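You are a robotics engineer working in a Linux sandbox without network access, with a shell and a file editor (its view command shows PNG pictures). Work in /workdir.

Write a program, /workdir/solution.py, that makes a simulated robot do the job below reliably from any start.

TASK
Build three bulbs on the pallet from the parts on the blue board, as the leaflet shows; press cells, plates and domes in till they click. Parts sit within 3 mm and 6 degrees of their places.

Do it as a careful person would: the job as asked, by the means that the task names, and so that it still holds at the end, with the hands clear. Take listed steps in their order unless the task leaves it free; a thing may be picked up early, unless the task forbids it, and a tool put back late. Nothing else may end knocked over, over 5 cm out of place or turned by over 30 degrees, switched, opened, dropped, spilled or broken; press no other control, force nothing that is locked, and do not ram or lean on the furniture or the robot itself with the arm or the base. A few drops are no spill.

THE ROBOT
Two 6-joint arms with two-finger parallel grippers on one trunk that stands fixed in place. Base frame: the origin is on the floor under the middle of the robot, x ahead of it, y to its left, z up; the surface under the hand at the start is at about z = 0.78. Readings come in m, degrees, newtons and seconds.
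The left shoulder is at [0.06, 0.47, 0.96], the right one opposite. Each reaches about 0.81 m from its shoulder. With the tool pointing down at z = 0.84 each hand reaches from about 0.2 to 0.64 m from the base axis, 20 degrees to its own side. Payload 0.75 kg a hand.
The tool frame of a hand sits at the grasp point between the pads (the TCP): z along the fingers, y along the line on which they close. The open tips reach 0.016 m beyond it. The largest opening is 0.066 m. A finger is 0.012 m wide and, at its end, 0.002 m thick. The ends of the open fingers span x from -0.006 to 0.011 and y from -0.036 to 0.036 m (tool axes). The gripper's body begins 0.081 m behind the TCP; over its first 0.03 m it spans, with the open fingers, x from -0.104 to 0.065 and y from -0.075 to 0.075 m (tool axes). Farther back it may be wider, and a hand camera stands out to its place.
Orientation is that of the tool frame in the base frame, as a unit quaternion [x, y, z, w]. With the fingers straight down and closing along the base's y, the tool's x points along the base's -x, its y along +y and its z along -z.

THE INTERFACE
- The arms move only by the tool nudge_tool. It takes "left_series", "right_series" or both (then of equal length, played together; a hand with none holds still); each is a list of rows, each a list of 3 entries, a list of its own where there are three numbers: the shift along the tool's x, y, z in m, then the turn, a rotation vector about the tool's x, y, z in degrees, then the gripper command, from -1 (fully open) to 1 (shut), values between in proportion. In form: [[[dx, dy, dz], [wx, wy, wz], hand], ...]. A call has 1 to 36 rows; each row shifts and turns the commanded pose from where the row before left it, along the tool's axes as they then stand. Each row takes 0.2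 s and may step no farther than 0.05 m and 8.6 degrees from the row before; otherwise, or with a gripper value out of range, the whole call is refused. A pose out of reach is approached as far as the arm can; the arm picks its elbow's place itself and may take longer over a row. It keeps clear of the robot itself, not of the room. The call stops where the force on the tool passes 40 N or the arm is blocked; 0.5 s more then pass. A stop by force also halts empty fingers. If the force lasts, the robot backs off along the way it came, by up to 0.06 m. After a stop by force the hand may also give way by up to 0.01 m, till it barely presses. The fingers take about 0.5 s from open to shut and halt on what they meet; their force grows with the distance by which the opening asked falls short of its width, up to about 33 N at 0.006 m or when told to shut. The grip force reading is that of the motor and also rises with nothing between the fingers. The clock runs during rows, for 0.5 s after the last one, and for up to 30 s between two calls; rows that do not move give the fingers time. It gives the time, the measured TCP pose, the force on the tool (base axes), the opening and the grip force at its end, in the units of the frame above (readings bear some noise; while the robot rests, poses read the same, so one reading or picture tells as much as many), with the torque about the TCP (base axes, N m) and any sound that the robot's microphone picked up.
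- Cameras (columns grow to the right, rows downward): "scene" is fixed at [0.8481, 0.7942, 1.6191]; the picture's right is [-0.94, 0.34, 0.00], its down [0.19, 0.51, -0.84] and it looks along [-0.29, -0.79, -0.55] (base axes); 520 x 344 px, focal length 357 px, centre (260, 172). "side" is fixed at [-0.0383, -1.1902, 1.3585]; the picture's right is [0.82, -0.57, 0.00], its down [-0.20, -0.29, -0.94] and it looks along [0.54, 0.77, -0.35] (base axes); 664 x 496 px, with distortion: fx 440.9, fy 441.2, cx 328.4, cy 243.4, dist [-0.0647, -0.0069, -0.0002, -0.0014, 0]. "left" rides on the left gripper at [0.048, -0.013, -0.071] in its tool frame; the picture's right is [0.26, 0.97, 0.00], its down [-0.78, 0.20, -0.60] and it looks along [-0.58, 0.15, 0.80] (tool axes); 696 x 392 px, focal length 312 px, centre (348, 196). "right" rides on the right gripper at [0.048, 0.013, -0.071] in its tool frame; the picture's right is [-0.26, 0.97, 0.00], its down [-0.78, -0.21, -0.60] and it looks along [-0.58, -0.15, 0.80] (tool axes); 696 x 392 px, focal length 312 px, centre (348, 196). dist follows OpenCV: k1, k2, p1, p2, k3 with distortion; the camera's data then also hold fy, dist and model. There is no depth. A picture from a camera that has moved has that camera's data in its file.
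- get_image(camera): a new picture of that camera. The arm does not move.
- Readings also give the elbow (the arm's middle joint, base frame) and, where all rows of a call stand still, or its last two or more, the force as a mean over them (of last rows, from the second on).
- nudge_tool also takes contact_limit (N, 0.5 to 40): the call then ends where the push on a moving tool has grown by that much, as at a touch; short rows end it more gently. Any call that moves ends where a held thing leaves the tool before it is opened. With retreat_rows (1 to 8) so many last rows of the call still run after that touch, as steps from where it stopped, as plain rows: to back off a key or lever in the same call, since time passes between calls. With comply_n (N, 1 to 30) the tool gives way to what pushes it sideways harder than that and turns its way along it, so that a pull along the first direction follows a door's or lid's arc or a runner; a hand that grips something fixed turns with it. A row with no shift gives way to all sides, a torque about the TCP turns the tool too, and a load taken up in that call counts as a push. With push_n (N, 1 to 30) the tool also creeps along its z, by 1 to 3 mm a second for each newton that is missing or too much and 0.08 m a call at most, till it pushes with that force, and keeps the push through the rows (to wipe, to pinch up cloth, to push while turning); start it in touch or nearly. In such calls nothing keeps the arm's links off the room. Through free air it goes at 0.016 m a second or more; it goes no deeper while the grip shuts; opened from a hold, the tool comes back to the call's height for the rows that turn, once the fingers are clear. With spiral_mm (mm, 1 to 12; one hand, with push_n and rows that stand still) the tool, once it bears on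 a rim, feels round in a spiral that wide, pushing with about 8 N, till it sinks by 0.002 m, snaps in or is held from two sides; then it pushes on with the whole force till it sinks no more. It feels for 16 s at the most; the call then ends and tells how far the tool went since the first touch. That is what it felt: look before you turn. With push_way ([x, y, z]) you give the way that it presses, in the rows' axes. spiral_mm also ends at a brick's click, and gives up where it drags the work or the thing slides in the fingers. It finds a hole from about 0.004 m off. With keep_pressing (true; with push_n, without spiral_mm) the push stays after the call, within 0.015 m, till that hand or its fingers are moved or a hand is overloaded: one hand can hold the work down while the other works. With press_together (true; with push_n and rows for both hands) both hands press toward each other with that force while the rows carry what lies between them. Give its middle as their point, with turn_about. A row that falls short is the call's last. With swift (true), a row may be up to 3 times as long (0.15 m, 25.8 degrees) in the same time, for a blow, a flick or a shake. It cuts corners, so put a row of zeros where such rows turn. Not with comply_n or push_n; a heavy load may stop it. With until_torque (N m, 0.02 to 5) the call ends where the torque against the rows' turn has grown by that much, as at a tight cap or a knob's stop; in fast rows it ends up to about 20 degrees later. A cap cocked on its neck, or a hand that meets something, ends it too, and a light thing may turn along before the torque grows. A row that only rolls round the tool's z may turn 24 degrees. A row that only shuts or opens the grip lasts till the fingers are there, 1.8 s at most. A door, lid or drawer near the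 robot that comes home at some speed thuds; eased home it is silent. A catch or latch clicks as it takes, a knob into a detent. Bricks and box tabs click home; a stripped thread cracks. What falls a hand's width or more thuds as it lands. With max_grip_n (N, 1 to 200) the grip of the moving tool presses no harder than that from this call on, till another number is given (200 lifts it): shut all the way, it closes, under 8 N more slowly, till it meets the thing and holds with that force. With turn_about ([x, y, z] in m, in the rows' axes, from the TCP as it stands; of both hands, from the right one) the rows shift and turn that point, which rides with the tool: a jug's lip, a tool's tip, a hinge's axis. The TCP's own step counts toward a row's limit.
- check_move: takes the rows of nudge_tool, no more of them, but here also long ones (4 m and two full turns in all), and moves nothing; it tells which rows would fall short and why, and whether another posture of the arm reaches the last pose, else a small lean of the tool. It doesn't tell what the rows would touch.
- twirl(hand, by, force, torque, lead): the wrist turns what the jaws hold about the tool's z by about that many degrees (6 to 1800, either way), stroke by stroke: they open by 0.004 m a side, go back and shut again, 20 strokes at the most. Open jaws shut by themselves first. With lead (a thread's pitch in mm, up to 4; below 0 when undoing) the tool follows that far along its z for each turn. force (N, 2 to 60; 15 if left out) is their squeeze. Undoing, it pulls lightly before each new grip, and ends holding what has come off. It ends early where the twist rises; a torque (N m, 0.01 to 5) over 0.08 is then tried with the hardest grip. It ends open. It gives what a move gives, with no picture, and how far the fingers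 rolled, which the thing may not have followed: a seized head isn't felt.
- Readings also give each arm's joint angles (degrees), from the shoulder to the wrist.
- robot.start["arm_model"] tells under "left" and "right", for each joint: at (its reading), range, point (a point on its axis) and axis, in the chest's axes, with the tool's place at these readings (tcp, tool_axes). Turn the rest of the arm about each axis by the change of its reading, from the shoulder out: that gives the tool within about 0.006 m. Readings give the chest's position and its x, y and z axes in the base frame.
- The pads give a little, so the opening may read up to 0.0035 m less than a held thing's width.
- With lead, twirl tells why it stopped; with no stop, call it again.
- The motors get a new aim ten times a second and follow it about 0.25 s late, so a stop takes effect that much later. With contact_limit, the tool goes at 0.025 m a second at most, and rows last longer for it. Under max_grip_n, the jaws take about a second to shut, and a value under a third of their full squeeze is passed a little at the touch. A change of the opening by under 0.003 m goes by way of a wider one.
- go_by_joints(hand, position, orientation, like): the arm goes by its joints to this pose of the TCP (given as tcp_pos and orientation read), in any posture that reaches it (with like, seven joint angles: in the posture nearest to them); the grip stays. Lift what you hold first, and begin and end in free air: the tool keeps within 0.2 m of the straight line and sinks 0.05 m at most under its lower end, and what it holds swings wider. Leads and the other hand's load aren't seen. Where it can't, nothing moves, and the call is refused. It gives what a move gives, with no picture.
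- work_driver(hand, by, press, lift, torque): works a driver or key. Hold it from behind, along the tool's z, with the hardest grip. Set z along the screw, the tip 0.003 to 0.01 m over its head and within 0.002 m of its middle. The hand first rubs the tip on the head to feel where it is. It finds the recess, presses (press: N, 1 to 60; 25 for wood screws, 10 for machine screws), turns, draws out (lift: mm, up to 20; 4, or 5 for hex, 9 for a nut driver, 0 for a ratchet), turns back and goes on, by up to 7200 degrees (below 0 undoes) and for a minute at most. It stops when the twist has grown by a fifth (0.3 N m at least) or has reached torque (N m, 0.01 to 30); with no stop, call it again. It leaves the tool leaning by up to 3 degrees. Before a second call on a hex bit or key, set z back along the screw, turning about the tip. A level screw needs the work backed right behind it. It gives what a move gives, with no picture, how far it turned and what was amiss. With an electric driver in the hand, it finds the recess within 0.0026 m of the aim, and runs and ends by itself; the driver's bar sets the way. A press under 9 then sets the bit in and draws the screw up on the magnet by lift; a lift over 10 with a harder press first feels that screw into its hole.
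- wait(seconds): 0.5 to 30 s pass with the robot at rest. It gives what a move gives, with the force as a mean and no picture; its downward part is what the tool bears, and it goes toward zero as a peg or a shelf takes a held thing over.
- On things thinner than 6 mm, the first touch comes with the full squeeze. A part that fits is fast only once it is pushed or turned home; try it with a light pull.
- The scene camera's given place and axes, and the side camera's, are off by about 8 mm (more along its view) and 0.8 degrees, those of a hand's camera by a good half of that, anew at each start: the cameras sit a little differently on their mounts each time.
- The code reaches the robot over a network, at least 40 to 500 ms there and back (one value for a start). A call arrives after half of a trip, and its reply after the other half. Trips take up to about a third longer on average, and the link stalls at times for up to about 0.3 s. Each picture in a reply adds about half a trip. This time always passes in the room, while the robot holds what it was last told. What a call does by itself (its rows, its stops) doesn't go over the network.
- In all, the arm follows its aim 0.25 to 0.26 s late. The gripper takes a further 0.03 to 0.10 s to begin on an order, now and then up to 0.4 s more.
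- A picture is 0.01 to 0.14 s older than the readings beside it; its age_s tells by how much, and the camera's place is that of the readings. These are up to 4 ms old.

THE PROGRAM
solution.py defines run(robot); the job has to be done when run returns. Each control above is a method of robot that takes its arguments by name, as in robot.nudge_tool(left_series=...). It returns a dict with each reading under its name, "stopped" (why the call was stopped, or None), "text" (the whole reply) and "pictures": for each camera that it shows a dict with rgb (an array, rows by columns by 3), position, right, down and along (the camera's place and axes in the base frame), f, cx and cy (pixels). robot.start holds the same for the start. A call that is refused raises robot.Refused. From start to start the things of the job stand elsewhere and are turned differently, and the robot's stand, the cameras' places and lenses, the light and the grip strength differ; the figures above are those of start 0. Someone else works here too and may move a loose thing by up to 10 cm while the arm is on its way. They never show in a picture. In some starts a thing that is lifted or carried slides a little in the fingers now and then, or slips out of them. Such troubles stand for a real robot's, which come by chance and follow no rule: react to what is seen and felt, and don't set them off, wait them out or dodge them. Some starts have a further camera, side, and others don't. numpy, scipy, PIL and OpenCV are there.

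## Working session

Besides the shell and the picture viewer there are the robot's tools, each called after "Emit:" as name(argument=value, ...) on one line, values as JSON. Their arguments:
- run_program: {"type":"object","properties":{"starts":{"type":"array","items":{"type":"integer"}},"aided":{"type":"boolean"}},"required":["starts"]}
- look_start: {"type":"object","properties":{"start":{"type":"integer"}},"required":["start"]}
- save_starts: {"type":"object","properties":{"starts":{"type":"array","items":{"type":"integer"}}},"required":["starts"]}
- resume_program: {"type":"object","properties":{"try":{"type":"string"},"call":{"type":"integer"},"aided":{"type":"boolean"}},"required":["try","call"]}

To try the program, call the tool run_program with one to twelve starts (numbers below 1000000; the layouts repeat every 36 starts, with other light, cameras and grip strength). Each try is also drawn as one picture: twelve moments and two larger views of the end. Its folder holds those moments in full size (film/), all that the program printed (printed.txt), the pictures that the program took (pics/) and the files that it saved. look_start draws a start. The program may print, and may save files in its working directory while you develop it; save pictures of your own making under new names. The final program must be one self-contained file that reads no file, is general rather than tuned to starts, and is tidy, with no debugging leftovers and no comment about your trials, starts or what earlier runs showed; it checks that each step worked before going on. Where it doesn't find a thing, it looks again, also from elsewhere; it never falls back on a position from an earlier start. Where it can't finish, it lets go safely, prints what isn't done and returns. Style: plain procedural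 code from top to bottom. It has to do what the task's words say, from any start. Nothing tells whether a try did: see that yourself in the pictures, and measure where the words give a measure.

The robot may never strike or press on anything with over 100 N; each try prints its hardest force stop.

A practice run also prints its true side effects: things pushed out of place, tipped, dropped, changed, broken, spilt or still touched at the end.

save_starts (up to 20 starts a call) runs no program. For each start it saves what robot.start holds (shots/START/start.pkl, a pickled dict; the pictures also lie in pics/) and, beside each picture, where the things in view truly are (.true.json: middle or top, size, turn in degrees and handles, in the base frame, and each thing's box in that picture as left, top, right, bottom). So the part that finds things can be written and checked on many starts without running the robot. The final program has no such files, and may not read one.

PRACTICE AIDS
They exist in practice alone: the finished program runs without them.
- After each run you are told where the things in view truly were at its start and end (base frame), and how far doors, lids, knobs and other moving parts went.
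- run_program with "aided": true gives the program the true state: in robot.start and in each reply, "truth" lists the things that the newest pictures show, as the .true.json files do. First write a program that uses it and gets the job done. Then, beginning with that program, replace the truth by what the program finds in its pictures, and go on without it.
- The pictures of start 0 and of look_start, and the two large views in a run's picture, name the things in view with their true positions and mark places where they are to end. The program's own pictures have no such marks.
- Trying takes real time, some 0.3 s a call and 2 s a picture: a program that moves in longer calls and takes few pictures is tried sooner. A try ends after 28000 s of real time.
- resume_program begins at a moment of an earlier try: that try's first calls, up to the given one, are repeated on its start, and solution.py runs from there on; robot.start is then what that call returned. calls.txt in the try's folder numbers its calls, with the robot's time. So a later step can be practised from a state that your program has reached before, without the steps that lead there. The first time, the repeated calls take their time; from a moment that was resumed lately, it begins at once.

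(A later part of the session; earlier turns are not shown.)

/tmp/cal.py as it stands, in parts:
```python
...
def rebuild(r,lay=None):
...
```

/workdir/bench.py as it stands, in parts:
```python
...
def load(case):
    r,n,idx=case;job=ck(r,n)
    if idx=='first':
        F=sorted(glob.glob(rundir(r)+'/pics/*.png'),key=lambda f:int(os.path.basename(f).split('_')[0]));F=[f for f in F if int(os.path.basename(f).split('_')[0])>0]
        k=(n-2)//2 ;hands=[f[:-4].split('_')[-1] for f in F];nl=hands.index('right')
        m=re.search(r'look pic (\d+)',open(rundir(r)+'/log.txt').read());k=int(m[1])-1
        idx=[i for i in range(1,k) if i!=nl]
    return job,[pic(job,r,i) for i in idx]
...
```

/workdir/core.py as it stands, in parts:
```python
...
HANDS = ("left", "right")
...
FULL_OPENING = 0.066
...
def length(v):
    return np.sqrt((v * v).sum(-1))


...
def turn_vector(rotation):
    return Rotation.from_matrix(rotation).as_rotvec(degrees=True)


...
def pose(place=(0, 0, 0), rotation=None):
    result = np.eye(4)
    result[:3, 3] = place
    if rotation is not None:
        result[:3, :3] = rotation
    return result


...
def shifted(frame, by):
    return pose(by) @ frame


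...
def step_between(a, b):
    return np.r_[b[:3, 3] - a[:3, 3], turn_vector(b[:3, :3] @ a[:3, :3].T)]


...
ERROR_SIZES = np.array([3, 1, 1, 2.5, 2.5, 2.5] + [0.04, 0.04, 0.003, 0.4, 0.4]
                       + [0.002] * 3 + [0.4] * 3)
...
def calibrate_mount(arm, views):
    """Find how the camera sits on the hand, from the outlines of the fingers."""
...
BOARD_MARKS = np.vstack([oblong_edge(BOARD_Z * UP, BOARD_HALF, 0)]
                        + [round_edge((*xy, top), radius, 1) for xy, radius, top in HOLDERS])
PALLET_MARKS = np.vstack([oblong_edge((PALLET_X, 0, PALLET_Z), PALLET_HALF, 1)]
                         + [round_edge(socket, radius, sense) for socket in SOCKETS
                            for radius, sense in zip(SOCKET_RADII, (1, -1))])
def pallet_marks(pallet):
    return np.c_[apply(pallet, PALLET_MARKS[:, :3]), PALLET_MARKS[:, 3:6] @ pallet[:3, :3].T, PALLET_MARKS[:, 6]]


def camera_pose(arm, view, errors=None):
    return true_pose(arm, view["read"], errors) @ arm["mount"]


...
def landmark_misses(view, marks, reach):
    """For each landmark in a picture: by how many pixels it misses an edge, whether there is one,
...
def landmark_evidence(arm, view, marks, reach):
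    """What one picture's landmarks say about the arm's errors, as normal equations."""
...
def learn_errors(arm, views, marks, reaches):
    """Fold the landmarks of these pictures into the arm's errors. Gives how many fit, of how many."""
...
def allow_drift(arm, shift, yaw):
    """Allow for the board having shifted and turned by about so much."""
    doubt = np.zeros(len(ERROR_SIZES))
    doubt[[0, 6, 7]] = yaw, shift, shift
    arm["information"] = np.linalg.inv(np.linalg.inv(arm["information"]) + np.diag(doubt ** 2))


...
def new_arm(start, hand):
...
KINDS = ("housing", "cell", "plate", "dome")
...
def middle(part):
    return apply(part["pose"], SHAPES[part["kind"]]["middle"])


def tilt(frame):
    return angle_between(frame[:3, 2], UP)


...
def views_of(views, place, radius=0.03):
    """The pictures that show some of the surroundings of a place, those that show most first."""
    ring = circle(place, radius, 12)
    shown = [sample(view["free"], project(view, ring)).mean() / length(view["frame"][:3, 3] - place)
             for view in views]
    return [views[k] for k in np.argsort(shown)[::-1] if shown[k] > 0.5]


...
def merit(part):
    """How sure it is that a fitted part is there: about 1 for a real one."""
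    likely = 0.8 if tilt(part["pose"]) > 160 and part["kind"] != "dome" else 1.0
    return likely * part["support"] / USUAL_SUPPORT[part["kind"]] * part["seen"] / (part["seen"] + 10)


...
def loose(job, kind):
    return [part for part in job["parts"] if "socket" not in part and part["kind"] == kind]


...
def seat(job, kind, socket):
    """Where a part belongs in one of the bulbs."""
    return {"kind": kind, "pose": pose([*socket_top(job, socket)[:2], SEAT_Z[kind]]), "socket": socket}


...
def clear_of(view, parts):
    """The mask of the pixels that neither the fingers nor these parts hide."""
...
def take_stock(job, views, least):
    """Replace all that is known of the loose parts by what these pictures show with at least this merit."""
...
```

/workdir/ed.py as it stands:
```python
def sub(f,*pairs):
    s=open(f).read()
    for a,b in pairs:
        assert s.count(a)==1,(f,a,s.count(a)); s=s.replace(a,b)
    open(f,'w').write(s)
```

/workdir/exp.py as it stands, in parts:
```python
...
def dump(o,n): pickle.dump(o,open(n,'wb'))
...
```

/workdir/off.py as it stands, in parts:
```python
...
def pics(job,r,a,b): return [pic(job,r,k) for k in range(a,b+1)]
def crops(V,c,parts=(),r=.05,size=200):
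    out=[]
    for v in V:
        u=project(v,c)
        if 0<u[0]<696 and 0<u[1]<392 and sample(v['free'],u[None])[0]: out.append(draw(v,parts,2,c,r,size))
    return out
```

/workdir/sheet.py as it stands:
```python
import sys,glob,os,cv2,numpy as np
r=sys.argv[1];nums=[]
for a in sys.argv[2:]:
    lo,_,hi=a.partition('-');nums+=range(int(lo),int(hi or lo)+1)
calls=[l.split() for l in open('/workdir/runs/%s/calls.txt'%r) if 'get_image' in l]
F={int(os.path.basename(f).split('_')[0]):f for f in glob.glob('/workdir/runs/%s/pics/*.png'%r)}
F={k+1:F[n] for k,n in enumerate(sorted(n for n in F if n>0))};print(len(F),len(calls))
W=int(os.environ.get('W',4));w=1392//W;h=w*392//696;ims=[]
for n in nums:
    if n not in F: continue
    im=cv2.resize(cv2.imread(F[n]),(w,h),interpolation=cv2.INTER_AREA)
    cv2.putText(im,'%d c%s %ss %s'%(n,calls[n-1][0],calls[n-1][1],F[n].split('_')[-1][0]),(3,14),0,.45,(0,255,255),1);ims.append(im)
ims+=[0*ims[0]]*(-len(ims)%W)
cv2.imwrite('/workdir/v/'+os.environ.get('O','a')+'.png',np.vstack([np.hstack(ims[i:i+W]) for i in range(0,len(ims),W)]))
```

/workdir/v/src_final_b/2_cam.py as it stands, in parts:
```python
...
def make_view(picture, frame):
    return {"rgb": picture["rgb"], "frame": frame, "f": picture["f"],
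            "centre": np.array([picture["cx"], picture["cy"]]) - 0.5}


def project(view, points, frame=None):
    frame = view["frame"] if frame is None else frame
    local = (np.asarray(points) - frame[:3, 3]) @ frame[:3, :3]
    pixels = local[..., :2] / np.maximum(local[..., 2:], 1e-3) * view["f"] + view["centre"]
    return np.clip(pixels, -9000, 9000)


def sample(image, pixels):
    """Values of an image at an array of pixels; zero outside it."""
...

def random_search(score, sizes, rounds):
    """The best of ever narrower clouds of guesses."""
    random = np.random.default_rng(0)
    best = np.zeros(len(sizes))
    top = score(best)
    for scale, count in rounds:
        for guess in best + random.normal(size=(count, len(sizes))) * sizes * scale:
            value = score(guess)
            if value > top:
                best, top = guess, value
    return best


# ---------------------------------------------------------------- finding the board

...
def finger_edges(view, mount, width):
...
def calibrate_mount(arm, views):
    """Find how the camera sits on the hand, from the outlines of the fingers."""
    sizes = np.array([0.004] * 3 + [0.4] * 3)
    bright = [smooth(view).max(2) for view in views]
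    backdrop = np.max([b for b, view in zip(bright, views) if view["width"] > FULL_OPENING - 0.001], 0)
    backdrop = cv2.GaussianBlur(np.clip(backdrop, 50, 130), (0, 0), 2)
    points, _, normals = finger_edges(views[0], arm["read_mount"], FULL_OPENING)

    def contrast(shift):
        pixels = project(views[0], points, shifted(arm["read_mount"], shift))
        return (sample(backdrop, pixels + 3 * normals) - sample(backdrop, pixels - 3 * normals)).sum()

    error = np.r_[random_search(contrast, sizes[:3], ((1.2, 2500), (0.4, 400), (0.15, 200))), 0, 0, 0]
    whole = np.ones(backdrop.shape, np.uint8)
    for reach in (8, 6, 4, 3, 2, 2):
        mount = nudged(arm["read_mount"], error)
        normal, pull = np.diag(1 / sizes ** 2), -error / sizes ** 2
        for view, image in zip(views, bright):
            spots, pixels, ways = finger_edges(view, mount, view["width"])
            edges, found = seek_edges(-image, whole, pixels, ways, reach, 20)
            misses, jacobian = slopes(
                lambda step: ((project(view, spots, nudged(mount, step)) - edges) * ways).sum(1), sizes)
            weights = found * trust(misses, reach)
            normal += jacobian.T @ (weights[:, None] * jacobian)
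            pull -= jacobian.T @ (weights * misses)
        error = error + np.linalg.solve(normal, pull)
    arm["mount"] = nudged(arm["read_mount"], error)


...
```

View /workdir/v/a.png

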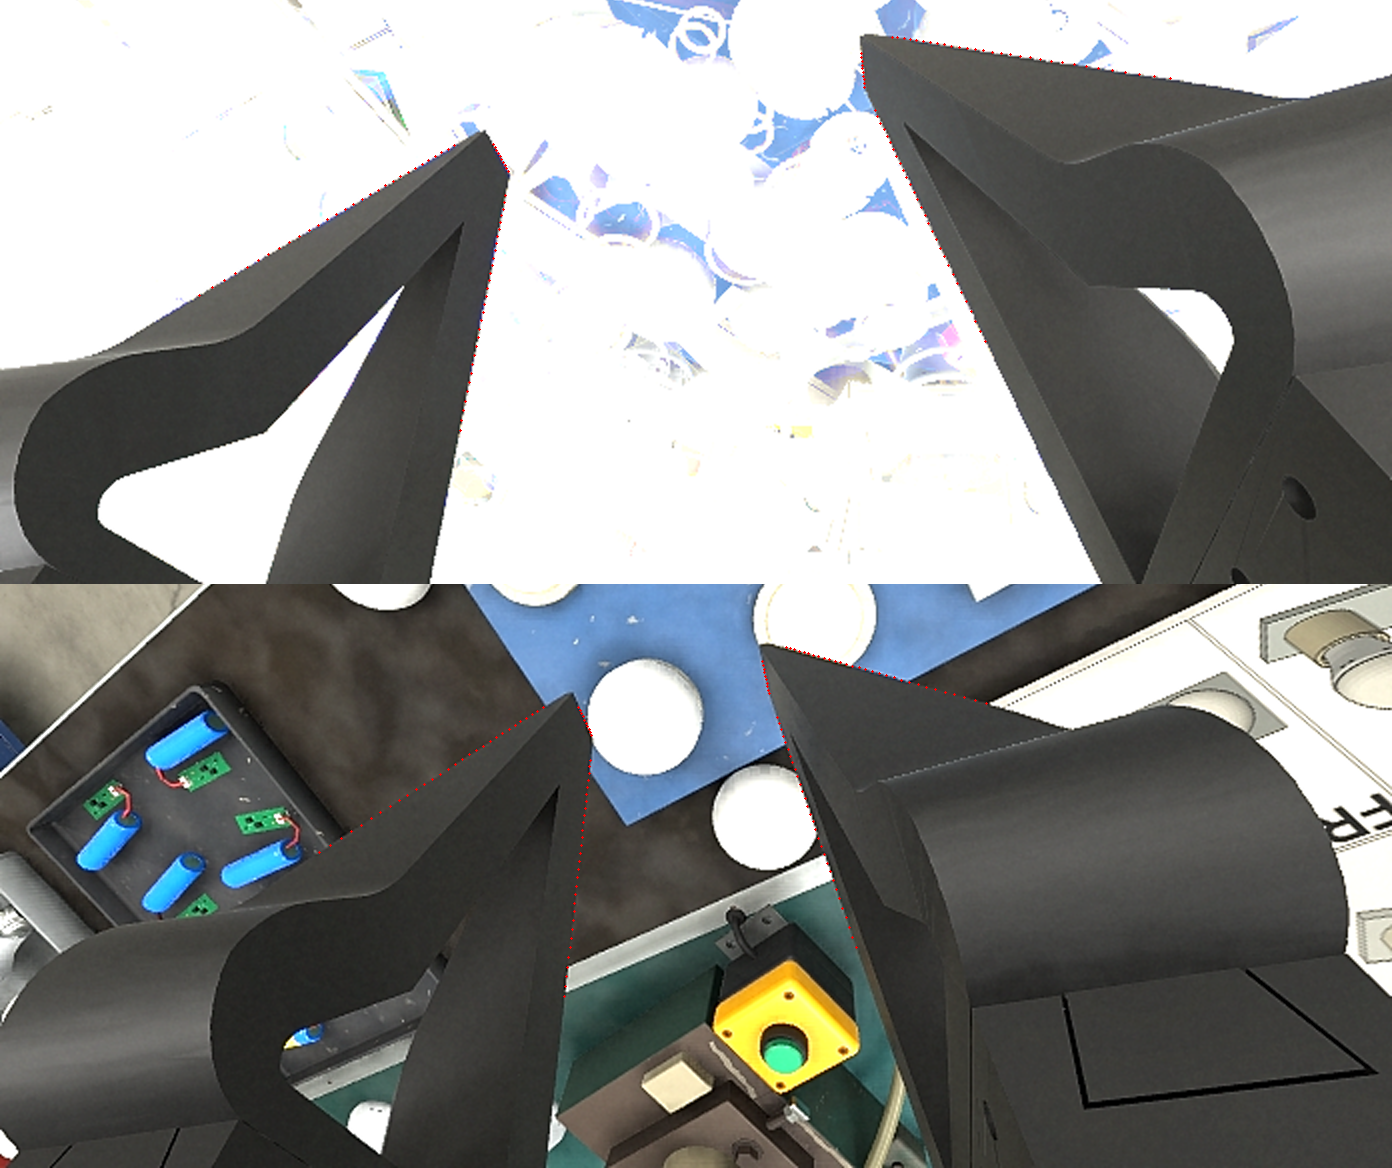

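```bash
cd /workdir; for s in 265 266 267 268 269 270 271 272 273 274 275; do for h in left right; do python3 -c "
import json,glob;d=json.load(open(sorted(glob.glob('runs/049_start$s/pics/0[12]*_$h.json')+glob.glob('runs/049_start$s/pics/04*_$h.json'))[0]));print($s,'$h',d['f'],d['cx'],d['cy'],[k for k in d if k not in ('position','right','down','along','f','cx','cy','age_s')],end=' | ')"; done; echo; done
cat > /tmp/d.py <<'EOF'
import sys; sys.path.insert(0,'/tmp')
from cal import *
def one(a):
    r,h=a
    job,V=rebuild(r);arm=job[h];V=[v for v in V if v['hand']==h];f=V[0]['f'];marks=np.r_[BOARD_MARKS,PALLET_MARKS]
    for s in (.97,.98,.99,1,1.01,1.02,1.03):
        for v in V: v['f']=f*s
        calibrate_mount(arm,V);arm['information']=np.diag(1/ERROR_SIZES**2);e=arm['errors'].copy()
        arm['information']=np.diag(1/ERROR_SIZES**2)
        for reach in (8,6,4,3,2,2):
            I,p,fit,seen=[sum(c) for c in zip(*[landmark_evidence(arm,v,marks,reach) for v in V])];arm['errors']=np.linalg.solve(arm['information']+I,p)
        M=[];
        for v in V:
            v['frame']=camera_pose(arm,v);m,fo,_=landmark_misses(v,marks,2);M+=list(m[fo])
        print(r,h,s,fit,seen,'med %.3f'%np.median(np.abs(M)),step_between(arm['read_mount'],arm['mount'])[:3]*1000,arm['errors'][11:14]*1000,'z %.1f'%(arm['errors'][8]*1000),'chi %.1f'%((arm['errors']/ERROR_SIZES)**2).sum(),flush=True)
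from multiprocessing import Pool
cv2.setNumThreads(1);Pool(2).map(one,[('049_start270','right'),('049_start269','left')])
EOF
python3 /tmp/d.py | grep med | sort
```

```text
265 left 312.2 348.0 196.0 [] | 265 right 312.2 348.0 196.0 [] | 
266 left 312.2 348.0 196.0 [] | 266 right 312.2 348.0 196.0 [] | 
267 left 312.2 348.0 196.0 [] | 267 right 312.2 348.0 196.0 [] | 
268 left 312.2 348.0 196.0 [] | 268 right 312.2 348.0 196.0 [] | 
269 left 312.2 348.0 196.0 [] | 269 right 312.2 348.0 196.0 [] | 
270 left 312.2 348.0 196.0 [] | 270 right 312.2 348.0 196.0 [] | 
271 left 312.2 348.0 196.0 [] | 271 right 312.2 348.0 196.0 [] | 
272 left 312.2 348.0 196.0 [] | 272 right 312.2 348.0 196.0 [] | 
273 left 312.2 348.0 196.0 [] | 273 right 312.2 348.0 196.0 [] | 
274 left 312.2 348.0 196.0 [] | 274 right 312.2 348.0 196.0 [] | 
275 left 312.2 348.0 196.0 [] | 275 right 312.2 348.0 196.0 [] | 
049_start269 left 0.97 2220 4625 med 0.563 [-3.0  0.8 -3.6] [-5.0  1.5  2.4] z -1.3 chi 17.0
049_start269 left 0.98 2811 4600 med 0.447 [-2.7  0.7 -4.5] [-4.4  1.7  2.8] z 0.1 chi 20.0
049_start269 left 0.99 2953 4596 med 0.400 [-2.4  0.6 -5.4] [-2.7  0.8  2.6] z 0.7 chi 13.7
049_start269 left 1 3075 4593 med 0.354 [-2.1  0.5 -6.4] [-1.0 -0.0  1.9] z 1.1 chi 8.8
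049_start269 left 1.01 3088 4591 med 0.328 [-1.8  0.4 -7.3] [ 0.6 -0.7  0.8] z 1.0 chi 6.8
049_start269 left 1.02 3055 4593 med 0.333 [-1.5  0.3 -8.2] [ 2.1 -1.4 -0.5] z 0.6 chi 8.3
049_start269 left 1.03 2973 4592 med 0.363 [-1.2  0.2 -9.1] [ 3.7 -2.0 -1.6] z 0.4 chi 13.1
049_start270 right 0.97 3244 4453 med 0.277 [ 5.3  4.0 -7.2] [-1.1 -0.2  0.1] z -0.2 chi 11.7
049_start270 right 0.98 3385 4454 med 0.255 [ 5.6  4.2 -8.2] [ 0.5  0.8 -1.1] z 0.6 chi 9.5
049_start270 right 0.99 3509 4460 med 0.220 [ 6.0  4.3 -9.2] [ 2.3  1.7 -2.4] z 1.1 chi 10.9
049_start270 right 1 3577 4462 med 0.199 [  6.3   4.5 -10.2] [ 4.1  2.6 -3.8] z 1.8 chi 16.1
049_start270 right 1.01 3581 4462 med 0.216 [  6.7   4.6 -11.2] [ 5.8  3.5 -5.1] z 2.5 chi 25.0
049_start270 right 1.02 3486 4462 med 0.263 [  7.0   4.7 -12.2] [ 7.4  4.3 -6.1] z 3.1 chi 36.3
049_start270 right 1.03 3360 4465 med 0.313 [  7.4   4.9 -13.2] [ 9.0  5.0 -7.0] z 3.8 chi 49.9
```

Emit:
save_starts(starts=[270,269])

```text
shots/270: start.pkl, pics/000_scene.true.json, pics/000_right.true.json, pics/000_left.true.json, pics/000_side.true.json
shots/269: start.pkl, pics/000_scene.true.json, pics/000_right.true.json, pics/000_left.true.json, pics/000_side.true.json
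```

```bash
cd /workdir; cat > /tmp/e.py <<'EOF'
import sys; sys.path.insert(0,'/workdir')
from off import *
for d in sorted(glob.glob('/workdir/shots/*'),key=lambda d:int(d.split('/')[-1]))[-8:]:
    s=pickle.load(open(d+'/start.pkl','rb'))
    print(d[-4:],[new_arm(s,h)['read_mount'][:3,3]*1000 for h in HANDS])
EOF
python3 /tmp/e.py
```

```text
s/32 [array([ 48.1, -12.9, -70.8]), array([ 48.0,  12.3, -70.2])]
s/33 [array([ 47.6, -12.6, -70.3]), array([ 48.0,  13.5, -70.2])]
s/34 [array([ 47.3, -12.0, -69.6]), array([ 48.0,  13.0, -70.5])]
s/35 [array([ 47.6, -12.7, -70.3]), array([ 47.0,  12.4, -70.1])]
s/36 [array([ 47.7, -12.7, -70.2]), array([ 48.2,  12.9, -70.2])]
s/37 [array([ 48.1, -13.1, -70.1]), array([ 47.8,  12.5, -70.2])]
/269 [array([ 48.3, -13.3, -70.4]), array([ 48.1,  12.1, -70.2])]
/270 [array([ 47.5, -12.8, -70.5]), array([ 42.3,  11.1, -63.1])]
```

```bash
cd /workdir; cat > /tmp/d.py <<'EOF'
import sys; sys.path.insert(0,'/tmp')
from cal import *
import time
def views(r,h,rm):
    F=sorted(glob.glob('/workdir/runs/%s/pics/*.png'%r),key=lambda f:int(os.path.basename(f).split('_')[0]));F=[f for f in F if int(os.path.basename(f).split('_')[0])>0][:22]
    G=[f for f in F if f.endswith(h+'.png')];V=[]
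    for f in G:
        pic=json.load(open(f[:-4]+'.json'));pic['rgb']=np.array(Image.open(f).convert('RGB'))
        v=make_view(pic,None);v.update(hand=h,width=.033 if f==G[-1] else .066);V.append(v)
    return V
def one(a):
    s,h=a;r='049_start%d'%s
    rm=new_arm(pickle.load(open('/workdir/shots/%d/start.pkl'%(270 if s==270 else 269),'rb')),h)['read_mount'];V=views(r,h,rm)
    arm={'read_mount':rm};t=time.time();calibrate_mount(arm,V);m=arm['mount'];t=time.time()-t;o=[]
    rng=np.random.default_rng(s)
    for k in range(int(os.environ.get('N',0))):
        off=m[:3,:3]@(np.r_[rng.normal(size=2)*.006,(.024,-.024,.015,-.015)[k%4]]);arm={'read_mount':pose(m[:3,3]+off,rm[:3,:3])};calibrate_mount(arm,V);o.append(length(arm['mount'][:3,3]-m[:3,3])*1000)
    print(s,h,m[:3,3]*1000,turn_vector(m[:3,:3]@rm[:3,:3].T),'%.1fs'%t,np.array(o),flush=True)
from multiprocessing import Pool
cv2.setNumThreads(1);Pool(2).map(one,[(int(s),h) for s in sys.argv[1:] for h in HANDS])
EOF
python3 /tmp/d.py 270
python3 - <<'EOF'
from ed import sub
sub('src/2_cam.py',
('''    """Find how the camera sits on the hand, from the outlines of the fingers."""
    sizes = np.array([0.004] * 3 + [0.4] * 3)
''','''    """Find how the camera sits on the hand, from the outlines of the fingers. Its given place
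    is the least sure along its view."""
    sizes = np.array([0.01] * 3 + [0.4] * 3)
'''),
('''    backdrop = cv2.GaussianBlur(np.clip(backdrop, 50, 130), (0, 0), 2)
    points, _, normals = finger_edges(views[0], arm["read_mount"], FULL_OPENING)

    def contrast(shift):
        pixels = project(views[0], points, shifted(arm["read_mount"], shift))
        return (sample(backdrop, pixels + 3 * normals) - sample(backdrop, pixels - 3 * normals)).sum()

    error = np.r_[random_search(contrast, sizes[:3], ((1.2, 2500), (0.4, 400), (0.15, 200))), 0, 0, 0]
''','''    backdrop = cv2.GaussianBlur(np.clip(backdrop, 50, 130), (0, 0), 2)
    points, _, normals = finger_edges(views[0], arm["read_mount"], FULL_OPENING)
    across, along = np.linspace(-0.021, 0.021, 43), np.linspace(-0.036, 0.036, 37)
    shifts = np.stack(np.meshgrid(across, across, along), -1).reshape(-1, 3) @ arm["read_mount"][:3, :3].T
    pixels, normals = project(views[0], points[::5] - shifts[:, None], arm["read_mount"]), normals[::5]
    contrast = (sample(backdrop, pixels + 3 * normals) - sample(backdrop, pixels - 3 * normals)).sum(1)
    error = np.r_[shifts[np.argmax(contrast)], 0, 0, 0]
'''),
('''def random_search(score, sizes, rounds):
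    """The best of ever narrower clouds of guesses."""
    random = np.random.default_rng(0)
    best = np.zeros(len(sizes))
    top = score(best)
    for scale, count in rounds:
        for guess in best + random.normal(size=(count, len(sizes))) * sizes * scale:
            value = score(guess)
            if value > top:
                best, top = guess, value
    return best


''',''))
EOF
./build.sh; python3 lint.py; N=4 python3 /tmp/d.py 270 269 267 273 265 272 266 268
```

```text
270 right [ 53.2  12.8 -74.1] [-0.8  0.0 -1.1] 0.6s []
270 left [ 51.0 -15.0 -70.2] [ 0.1  0.2 -0.2] 1.7s []
unused [] dups []
move UNDEFINED {'pace', 'targets'}
269 left [ 46.6 -12.7 -76.7] [-0.2  0.2 -0.2] 0.8s [0.0 0.0 0.0 0.0]
270 left [ 51.0 -15.0 -70.2] [ 0.1  0.2 -0.2] 0.9s [0.0 0.0 0.0 0.0]
269 right [ 50.4  11.2 -68.0] [ 0.3 -0.3 -0.4] 0.7s [0.0 0.0 0.0 0.0]
270 right [ 54.7  17.9 -80.3] [-0.2  0.1  0.4] 0.7s [0.0 0.0 0.0 0.0]
267 left [ 42.0 -16.6 -69.6] [-0.5  0.5  0.0] 0.9s [0.0 0.0 0.0 0.0]
273 left [ 46.9 -16.3 -70.3] [-0.0 -0.5  0.3] 0.7s [0.0 0.0 0.0 0.0]
267 right [ 52.7  13.4 -72.9] [ 0.1 -0.0  0.1] 0.7s [0.0 0.0 0.0 0.0]
273 right [ 46.5  14.1 -70.3] [-0.5 -0.4 -0.0] 1.0s [0.0 0.0 0.0 0.0]
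265 left [ 52.1 -15.2 -73.8] [-0.4  0.5  0.6] 0.5s [0.0 0.0 0.0 0.0]
272 left [ 50.4 -18.0 -72.7] [0.2 0.3 0.2] 0.6s [0.0 0.0 0.0 0.0]
272 right [ 44.7  11.7 -69.0] [ 0.1 -0.4  0.3] 0.6s [0.0 0.0 0.0 0.0]
265 right [ 46.9  12.3 -71.9] [0.1 0.3 0.2] 0.8s [0.0 0.0 0.0 0.0]
268 left [ 50.6  -9.6 -79.9] [-0.4  0.2 -0.2] 1.1s [0.0 0.0 0.0 0.0]
266 left [ 50.9 -17.4 -70.0] [-0.4  0.5 -0.1] 1.3s [0.0 0.0 0.0 0.0]
266 right [ 49.3  14.7 -72.8] [ 0.2 -0.2 -0.1] 0.7s [0.0 0.0 0.0 0.0]
268 right [ 51.0  14.9 -75.2] [-0.2 -0.1  0.3] 0.8s [0.0 0.0 0.0 0.0]
```

```bash
cd /workdir; python3 - <<'EOF'
from ed import sub
sub('src/2_cam.py',('np.linspace(-0.021, 0.021, 43), np.linspace(-0.036, 0.036, 37)','np.linspace(-0.021, 0.021, 29), np.linspace(-0.036, 0.036, 25)'))
EOF
./build.sh
O=a W=3 python3 sheet.py 049_start269 34 35 36 68 69 70 128 129 130; awk '($1>=99 && $1<=110) || ($1>=187 && $1<=198) || ($1>=355 && $1<=369)' runs/049_start269/calls.txt | awk '{printf "%s %.1f %s; ",$1,$2-p,substr($4,1,1);p=$2}'; echo; python3 pl.py 037_start197:48; grep -h -A22 "PLAN.*housing.*to \[" runs/037_start197/log.txt | cut -c1-220 | head -60
```

```text
226 226
99 279.6 g; 100 1.5 n; 101 1.9 n; 102 1.5 n; 103 1.1 n; 104 1.7 n; 105 2.3 n; 106 2.6 n; 107 0.2 g; 108 7.0 n; 109 5.0 n; 110 0.2 g; 187 241.0 g; 188 1.7 n; 189 1.4 n; 190 1.3 n; 191 1.9 n; 192 1.8 n; 193 1.3 n; 194 1.7 n; 195 1.8 n; 196 2.3 n; 197 2.5 n; 198 0.2 g; 355 459.9 g; 356 2.1 n; 357 1.5 n; 358 1.3 n; 359 1.2 n; 360 1.3 n; 361 1.4 n; 362 1.3 n; 363 1.3 n; 364 1.4 n; 365 2.1 n; 366 2.5 n; 367 6.2 n; 368 4.4 n; 369 0.2 g; 
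17 037_start197 23s: Hl>0 L30 c2 | Hl>(-20,84) L20 c7 | Hr>1 L20 c0 | Hl>(-20,84) L20 c7 | Hr>2 L20 c1 | Cl>0 L30 c3 | Cr>1 L15 c1 | Cr>2 L0 c1 | Pr>0 L-30 c3 | Pr>1 L15 c1 | Pr>2 L0 c0 | Dr>0 L30 c2 | Dr>1 L15 c1 | Dr>2 L-15 c1
  PLAN left housing w2 lean 20 h53 cost 6.7 from [-35.1 316.9 789.5] t0 to [-20.0  84.0 788.0] t0 wrist [369.3  18.4  35.0 -46.2] [536.9  -2.4  51.2   6.7]
    arrive l [ 5.4 -1.8 -0.9  0.2 -0.8  0.3] bias [ 0.2  0.2  0.2  1.2 -1.6 -1.4]
    look pic 29 call 89 marks (60, 74) shift [ 0.0 -0.3  0.1]
    refit housing True merit 0.89 moved [-0.4  0.5 -0.3  0.4  0.3 -0.0] foot [-35.5 317.4 789.3] err [-0.1  0.1  1.2] tilt 0.9/0 foot 788
    trace 17.7,10.1,-43.7 8.6,2.8,-14.7 4.3,1.7,-11.7 -0.1,0.7,-2.2 0.3,-0.4,0.8
    settle True 4 calls miss [-0.0 -0.5  0.8  0.4  0.5  0.2] z 841.4
    grip 35.7
    look pic 30 call 97 marks (30, 50) shift [ 0.2 -0.2  0.0]
    hold pic 30 merit 0.82 seen 175 open 35.7 moved [ 0.7  0.3  1.7  0.2 -0.9 -0.1] err [-0.4 -0.4  0.3] tilt 0.7/1 foot 830
  picked True
    arrive l [ 1.7 -2.3 11.5 -0.9 -0.1 -0.5] bias [ 0.2 -0.7 -0.7 -0.0 -0.8 -0.1]
    look pic 31 call 99 marks (83, 184) shift [-0.3  0.4  0.1]
    hold pic 31 merit 0.83 seen 172 open 36.0 moved [ 0.3 -0.1  0.1  0.0  0.0 -0.0] err [-0.2  0.0  0.4] tilt 1.0/1 foot 795
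    trace 4.3,-0.0,-3.5 3.2,0.6,-1.5 0.7,0.6,-1.7
    settle True 2 calls miss [ 0.8 -0.3 -1.7 -0.4  0.1 -0.2] z 794.7
    trace 0.7,0.6,-7.7 -0.3,-1.4,-2.4 -1.4,-1.5,-1.6 -2.4,-1.4,-1.7
    settle True 3 calls miss [-2.5  1.3 -1.7  0.4  0.4 -0.5] z 788.7
  PUT housing aim [0.0 0.0] True foot [ 2.5 -1.3  0.7] open 36.7
      NEW white housing [-18.0  83.0 824.0] tilt 0 yaw -151.0
    look pic 32 call 107 marks (75, 93) shift [0.1 0.1 0.1]
    refit housing True merit 0.93 moved [ 2.5 -1.9  0.3 -1.0 -0.5 -0.0] foot [-17.5  82.1 788.3] err [ 0.1 -0.3  0.3] tilt 1.1/0 foot 788
STEP call 107 t 274 cpu 33
    arrive l [ 1.0 -3.6 -9.1 -0.3  1.0 -0.3] bias [-0.7  0.0  0.8  0.0 -1.8 -0.7]
--
  PLAN left housing w2 lean 20 h53 cost 6.6 from [102.3 424.6 781.0] t0 to [-20.0  84.0 788.0] t0 wrist [430.1  -1.7  35.4   4.1] [537.4  -2.4  51.3   6.7]
    arrive l [ 6.9  4.2  6.1  0.0 -0.6  0.1] bias [ 0.1  0.1 -0.5 -0.0 -1.1 -0.0]
    look pic 39 call 142 marks (37, 38) shift [0.2 0.1 0.1]
    refit housing True merit 0.87 moved [ 0.3  0.5 -0.5  0.1 -0.1 -0.0] foot [102.7 425.1 780.5] err [-0.2  0.0  0.5] tilt 0.3/0 foot 780
    trace 20.1,6.8,-36.8 16.6,0.1,-36.3 5.0,-1.6,-17.6 1.7,-0.6,-5.7 -1.5,-0.5,-3.2 0.3,-0.0,-1.4
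    settle True 5 calls miss [ 0.3 -0.1 -1.4 -0.1  0.3 -0.2] z 834.9
    grip 37.4
    look pic 40 call 151 marks (25, 25) shift [ 0.0 -0.1  0.0]
    hold pic 40 merit 0.82 seen 175 open 37.8 moved [ 0.6  0.1  1.3 -0.3 -0.3  0.1] err [-0.4 -0.3 -0.5] tilt 0.5/1 foot 821
  picked True
    arrive l [ 3.3  0.6  7.0 -0.4 -0.3  0.4] bias [ 0.3 -0.9 -0.1  0.1 -1.2 -0.3]
    look pic 41 call 153 marks (59, 120) shift [-0.3  0.3  0.1]
    hold pic 41 merit 0.83 seen 175 open 38.1 moved [ 0.2 -0.0  0.2  0.0  0.0 -0.0] err [-0.7  0.9  0.8] tilt 0.5/1 foot 800
    trace 2.3,3.2,-7.8 3.5,-1.0,-4.2 2.1,-1.3,-4.3 -0.2,-0.2,-3.4 -1.5,0.9,-2.3 -0.0,1.3,0.1
    settle True 5 calls miss [ 1.1  0.8  0.1 -0.1 -0.0  0.3] z 792.9
    trace -0.0,1.3,-5.9 -1.0,-1.9,-1.7 -1.6,-2.1,-1.8 -1.6,-2.2,-2.1
    settle True 3 calls miss [-2.7  0.2 -2.1  0.2  0.3 -0.2] z 789.1
  PUT housing aim [0.0 0.0] True foot [ 2.7 -0.2  1.1] open 38.8
    look pic 42 call 164 marks (75, 86) shift [0.2 0.2 0.0]
    refit housing True merit 0.95 moved [ 4.8 -3.0  0.2 -0.9 -0.6 -0.0] foot [-15.2  81.0 788.2] err [0.4 0.5 0.1] tilt 1.1/0 foot 788
STEP call 164 t 402 cpu 37
    arrive l [-2.9 -1.1 -6.4 -0.1  1.7 -0.2] bias [ 0.1 -0.5  0.8 -0.1 -1.2 -0.1]
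  PLAN right housing w2 lean 20 h53 cost 0.5 from [-15.2  81.0 788.2] t1 to 2 t0 wrist [514.6  -2.5  47.6   3.7] [451.6  -2.1  41.6   5.4]
```

View /workdir/v/a.png

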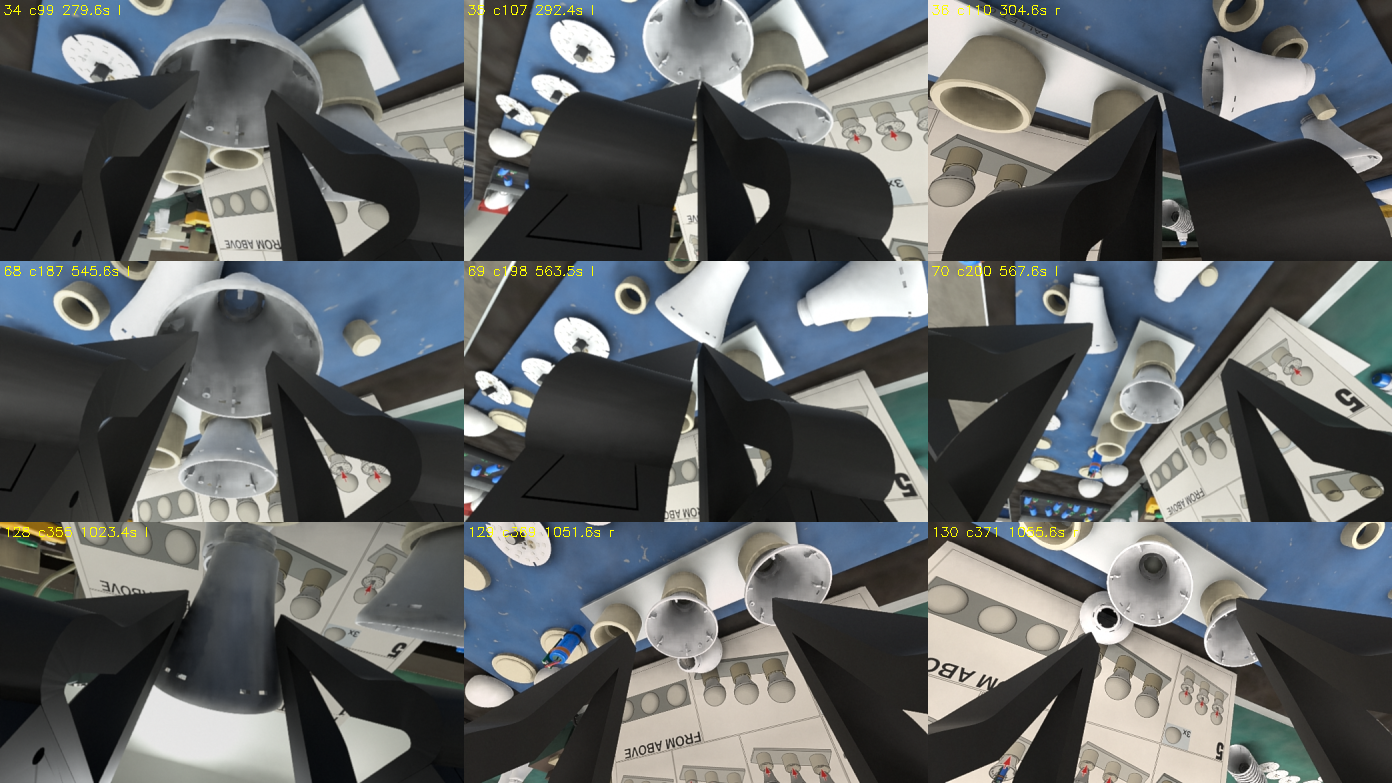

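```bash
cd /workdir; cat > /tmp/f.py <<'EOF'
import glob,re
for f in sorted(glob.glob('/workdir/runs/0[34]*/log.txt')):
    if int(f.split('/')[-2][:3])<35 or '046' in f or '047' in f: continue
    L=open(f).read().split('\n')
    for i,l in enumerate(L):
        m=re.search(r'PLAN (\w+) housing w(\d+) lean (-?\d+).* to \[(.*?)\] t(\d+) wrist .*\] \[(.*?)\]',l)
        if not m or m[5]!='0': continue
        j=i+1;B=[]
        while j<len(L) and 'STEP' not in L[j]: B.append(L[j]);j+=1
        k=[n for n,b in enumerate(B) if 'PUT' in b]
        if not k: continue
        k=k[0];tr=[b for b in B[:k] if 'trace' in b][-1].split()[1:];rf=[b for b in B[k:] if 'refit' in b]
        hold=[b for b in B[:k] if 'hold pic' in b][-1]
        print(f.split('/')[-2],m[1][0],'w'+m[2],'L'+m[3],m[6].split()[0],'last',tr[-1],len(tr)-1,re.search(r'tilt.*?/\d+',hold)[0] if 'tilt' in hold else '',re.sub(r'merit.*moved','',rf[0][18:])[:36] if rf else '')
EOF
python3 /tmp/f.py | cut -c1-150; O=a W=3 python3 sheet.py 037_start197 31 32 42
```

```text
035_start146 l w2 L30 521.6 last -0.5,0.2,-1.8 3 tilt 1.4/1 True  [ 0.6 -1.2  0.0 -0.5 -0.2 -0.0
035_start148 l w64 L65 537.9 last -0.1,0.2,-1.9 3 tilt 1.8/1 False  [0.0 0.0 0.0 0.0 0.0 0.0] foo
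035_start148 l w64 L65 537.5 last -2.5,-0.3,-1.8 3 tilt 1.9/2 True  [ 1.1 -0.2  0.7 -0.5  0.8 -0.0
035_start149 l w64 L65 422.1 last 1.7,0.8,-0.4 2 tilt 1.6/1 True  [ 3.2 -1.3  0.7  0.7 -0.2  0.0
035_start170 l w2 L30 517.9 last -0.0,-1.2,-1.8 3 tilt 1.2/2 True  [ 1.4 -0.0  0.3 -0.6 -0.1 -0.0
035_start171 l w2 L30 528.1 last -2.0,-0.3,-2.0 3 tilt 1.9/1 True  [ 2.8 -2.8 -0.0 -0.6 -0.6  0.0
035_start171 l w2 L0 513.1 last -0.6,-1.4,-1.0 2 tilt 0.4/2 True  [ 0.4  0.2 -0.2 -0.8 -0.5 -0.0
035_start173 l w2 L30 520.6 last -1.2,0.0,-2.4 3 tilt 0.8/1 True  [ 0.9 -1.3 -0.2 -0.7 -0.5 -0.0
035_start173 l w2 L30 587.4 last 0.9,0.7,-1.9 3 tilt 0.5/1 True  [-1.9  0.6 -0.2 -0.2  0.5  0.0
035_start175 l w64 L65 529.0 last -2.4,1.0,-2.4 3 tilt 3.8/4 False  [0.0 0.0 0.0 0.0 0.0 0.0] foo
035_start177 l w2 L30 489.3 last -2.0,1.4,-2.2 3 tilt 0.6/1 True  [ 1.9 -2.2  0.1 -0.7 -0.6  0.0
035_start178 l w64 L65 543.7 last -0.6,-1.0,-2.2 3 tilt 0.8/2 False  [0.0 0.0 0.0 0.0 0.0 0.0] foo
037_start181 l w64 L65 524.2 last -0.4,2.5,-0.0 2 tilt 2.0/2 True  [ 0.1 -1.5  0.8 -0.3 -0.2  0.0
037_start181 r w64 L65 463.9 last -0.2,0.7,-3.5 3 tilt 3.5/2 True  [ 2.5 -2.7  0.2 -0.5 -0.3 -0.0
037_start190 l w2 L30 475.9 last -0.5,0.2,-3.2 3 tilt 0.9/1 True  [ 1.0 -0.3  1.1 -0.5 -0.1 -0.0
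037_start193 l w2 L0 498.9 last -0.9,0.6,-0.9 2 tilt 0.6/1 True  [-1.4 -0.8  0.6 -0.4 -0.6  0.0
037_start196 l w2 L30 438.0 last -2.1,-0.5,-3.0 3 tilt 0.3/2 True  [ 2.2  1.2  0.0  0.6 -0.9  0.0
037_start197 l w2 L20 536.9 last -2.4,-1.4,-1.7 3 tilt 1.0/1 True  [ 2.5 -1.9  0.3 -1.0 -0.5 -0.0
037_start197 l w2 L20 537.4 last -1.6,-2.2,-2.1 3 tilt 0.5/1 True  [ 4.8 -3.0  0.2 -0.9 -0.6 -0.0
037_start198 l w2 L0 458.5 last 0.1,-0.1,-0.7 1 tilt 0.7/1 True  [-1.1  0.2  0.3 -0.6 -0.8  0.0
037_start199 l w2 L10 531.6 last -3.2,0.0,-3.8 3 tilt 0.8/2 True  [ 2.6 -6.3  0.7 -0.3 -0.0 -0.0
037_start200 l w2 L20 512.0 last -2.2,0.2,-3.1 3 tilt 0.5/1 True  [ 0.5 -1.3  1.1 -0.7 -0.2 -0.0
037_start200 l w2 L20 512.4 last -1.7,1.2,-2.9 3 tilt 0.3/0 True  [ 0.9 -3.3  0.7 -1.9 -0.6 -0.0
041_start205 l w2 L20 488.7 last -0.9,1.0,-1.2 3 tilt 0.2/0 True  [-0.0 -0.8 -0.5 -0.2 -0.3  0.0
041_start230 l w2 L10 521.9 last -0.8,0.2,-1.3 3 tilt 0.1/0 True  [-1.3  0.5  0.1 -0.9  0.5 -0.0
042_start212 l w2 L35 509.0 last -4.5,3.5,-14.5 2 tilt 0.7/3 True  [-3.7  2.8 -0.1 -0.1 -0.0 -0.0
042_start212 l w2 L40 516.9 last -4.5,3.5,-14.5 2 tilt 0.7/3 True  [-3.7  2.8 -0.1 -0.1 -0.0 -0.0
042_start212 l w2 L45 501.7 last -4.5,3.5,-14.5 2 tilt 0.7/3 True  [-3.7  2.8 -0.1 -0.1 -0.0 -0.0
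043_start212 l w2 L30 513.2 last -1.6,0.4,-1.6 3 tilt 1.2/2 True  [-1.1 -0.5  0.3 -0.4  0.3 -0.0
045_start240 l w2 L20 504.3 last -0.0,-1.8,-1.7 3 tilt 1.0/1 True  [ 0.7  2.2  0.7  0.7 -0.1  0.0
045_start250 r w64 L65 498.0 last -0.2,0.2,-4.0 3 tilt 2.0/2 True  [-2.1  1.0  0.8 -0.2  0.2  0.0
045_start255 l w2 L10 528.0 last -0.9,1.7,-2.2 3 tilt 0.7/1 True  [ 0.4 -5.0  0.1 -1.0 -0.8  0.0
045_start259 l w2 L30 526.0 last -0.9,1.4,-1.8 3 tilt 1.8/2 True  [-2.1 -2.4  0.3 -1.2  1.0 -0.0
045_start259 l w2 L30 526.8 last -0.9,0.1,-2.0 3 tilt 0.4/0 True  [ 1.5 -1.7 -0.1 -0.9 -0.6  0.0
045_start260 l w2 L30 544.5 last -3.9,-1.9,-9.6 6 tilt 1.0/1 False  [0.0 0.0 0.0 0.0 0.0 0.0] foo
045_start260 r w64 L-65 494.3 last -0.4,-0.0,-0.7 2 tilt 1.1/2 True  [-0.3 -1.7 -0.1 -0.4 -0.1  0.0
045_start264 l w64 L65 515.1 last 0.5,-0.5,-1.3 3 tilt 2.9/3 False  [0.0 0.0 0.0 0.0 0.0 0.0] foo
122 122
```

View /workdir/v/a.png

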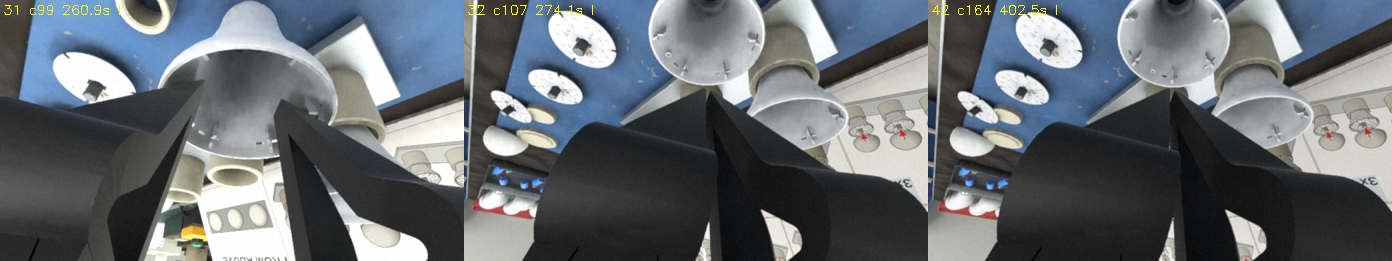

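```bash
cd /workdir; cat > /tmp/g.py <<'EOF'
import sys; sys.path.insert(0,'/tmp')
from cal import *
r='049_start267';job,_=rebuild(r)
job['parts']=[dict(seat(job,k,s),home=True,views=[]) for k in KINDS for s in range(3) if (k,s)!=('dome',1)];job['clicks']=8
def vs(a,b):
    V=pics(job,r,a,b)
    for v in V:
        arm=job[v['hand']];v['clear']=clear_of(v,job['parts']);allow_drift(arm,.0003,.03);learn_errors(arm,[v],np.r_[BOARD_MARKS,pallet_marks(job['pallet'])],(6,4,2))
    return V
for a,b in ((120,139),(120,142),(143,165),(167,186),(167,192)):
    V=vs(a,b);job['surveys']=1;take_stock(job,V,.4)
    print(a,b,[((middle(p)*1000).round().astype(int).tolist(),int(tilt(p['pose'])),round(merit(p),2),p.get('socket')) for p in job['parts'] if p['kind']=='dome' and 'support' in p],flush=True)
    if a==120 and b==142:
        c=np.array([.06,-.155,.81]);C=crops(views_of(V,c)[:5],c,loose(job,'dome'),.07,270);cv2.imwrite('/workdir/v/a.png',np.hstack(C)[...,::-1])
        pickle.dump(dict(job,parts=[dict(p,views=[]) for p in job['parts']]),open('/tmp/j267.pkl','wb'))
    job['parts']=[p for p in job['parts'] if 'support' not in p]
EOF
python3 /tmp/g.py 2>&1 | grep -v mount; O=b W=5 python3 sheet.py 049_start267 139-143 162-166 186-190
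```

```text
120 139 [([60, -155, 811], 163, 0.79, None)]
120 142 [([60, -155, 811], 163, 0.79, None)]
143 165 [([59, 1, 897], 8, 0.73, None)]
167 186 [([60, -156, 810], 165, 0.58, None)]
167 192 [([60, -155, 811], 163, 0.7, None)]
218 218
```

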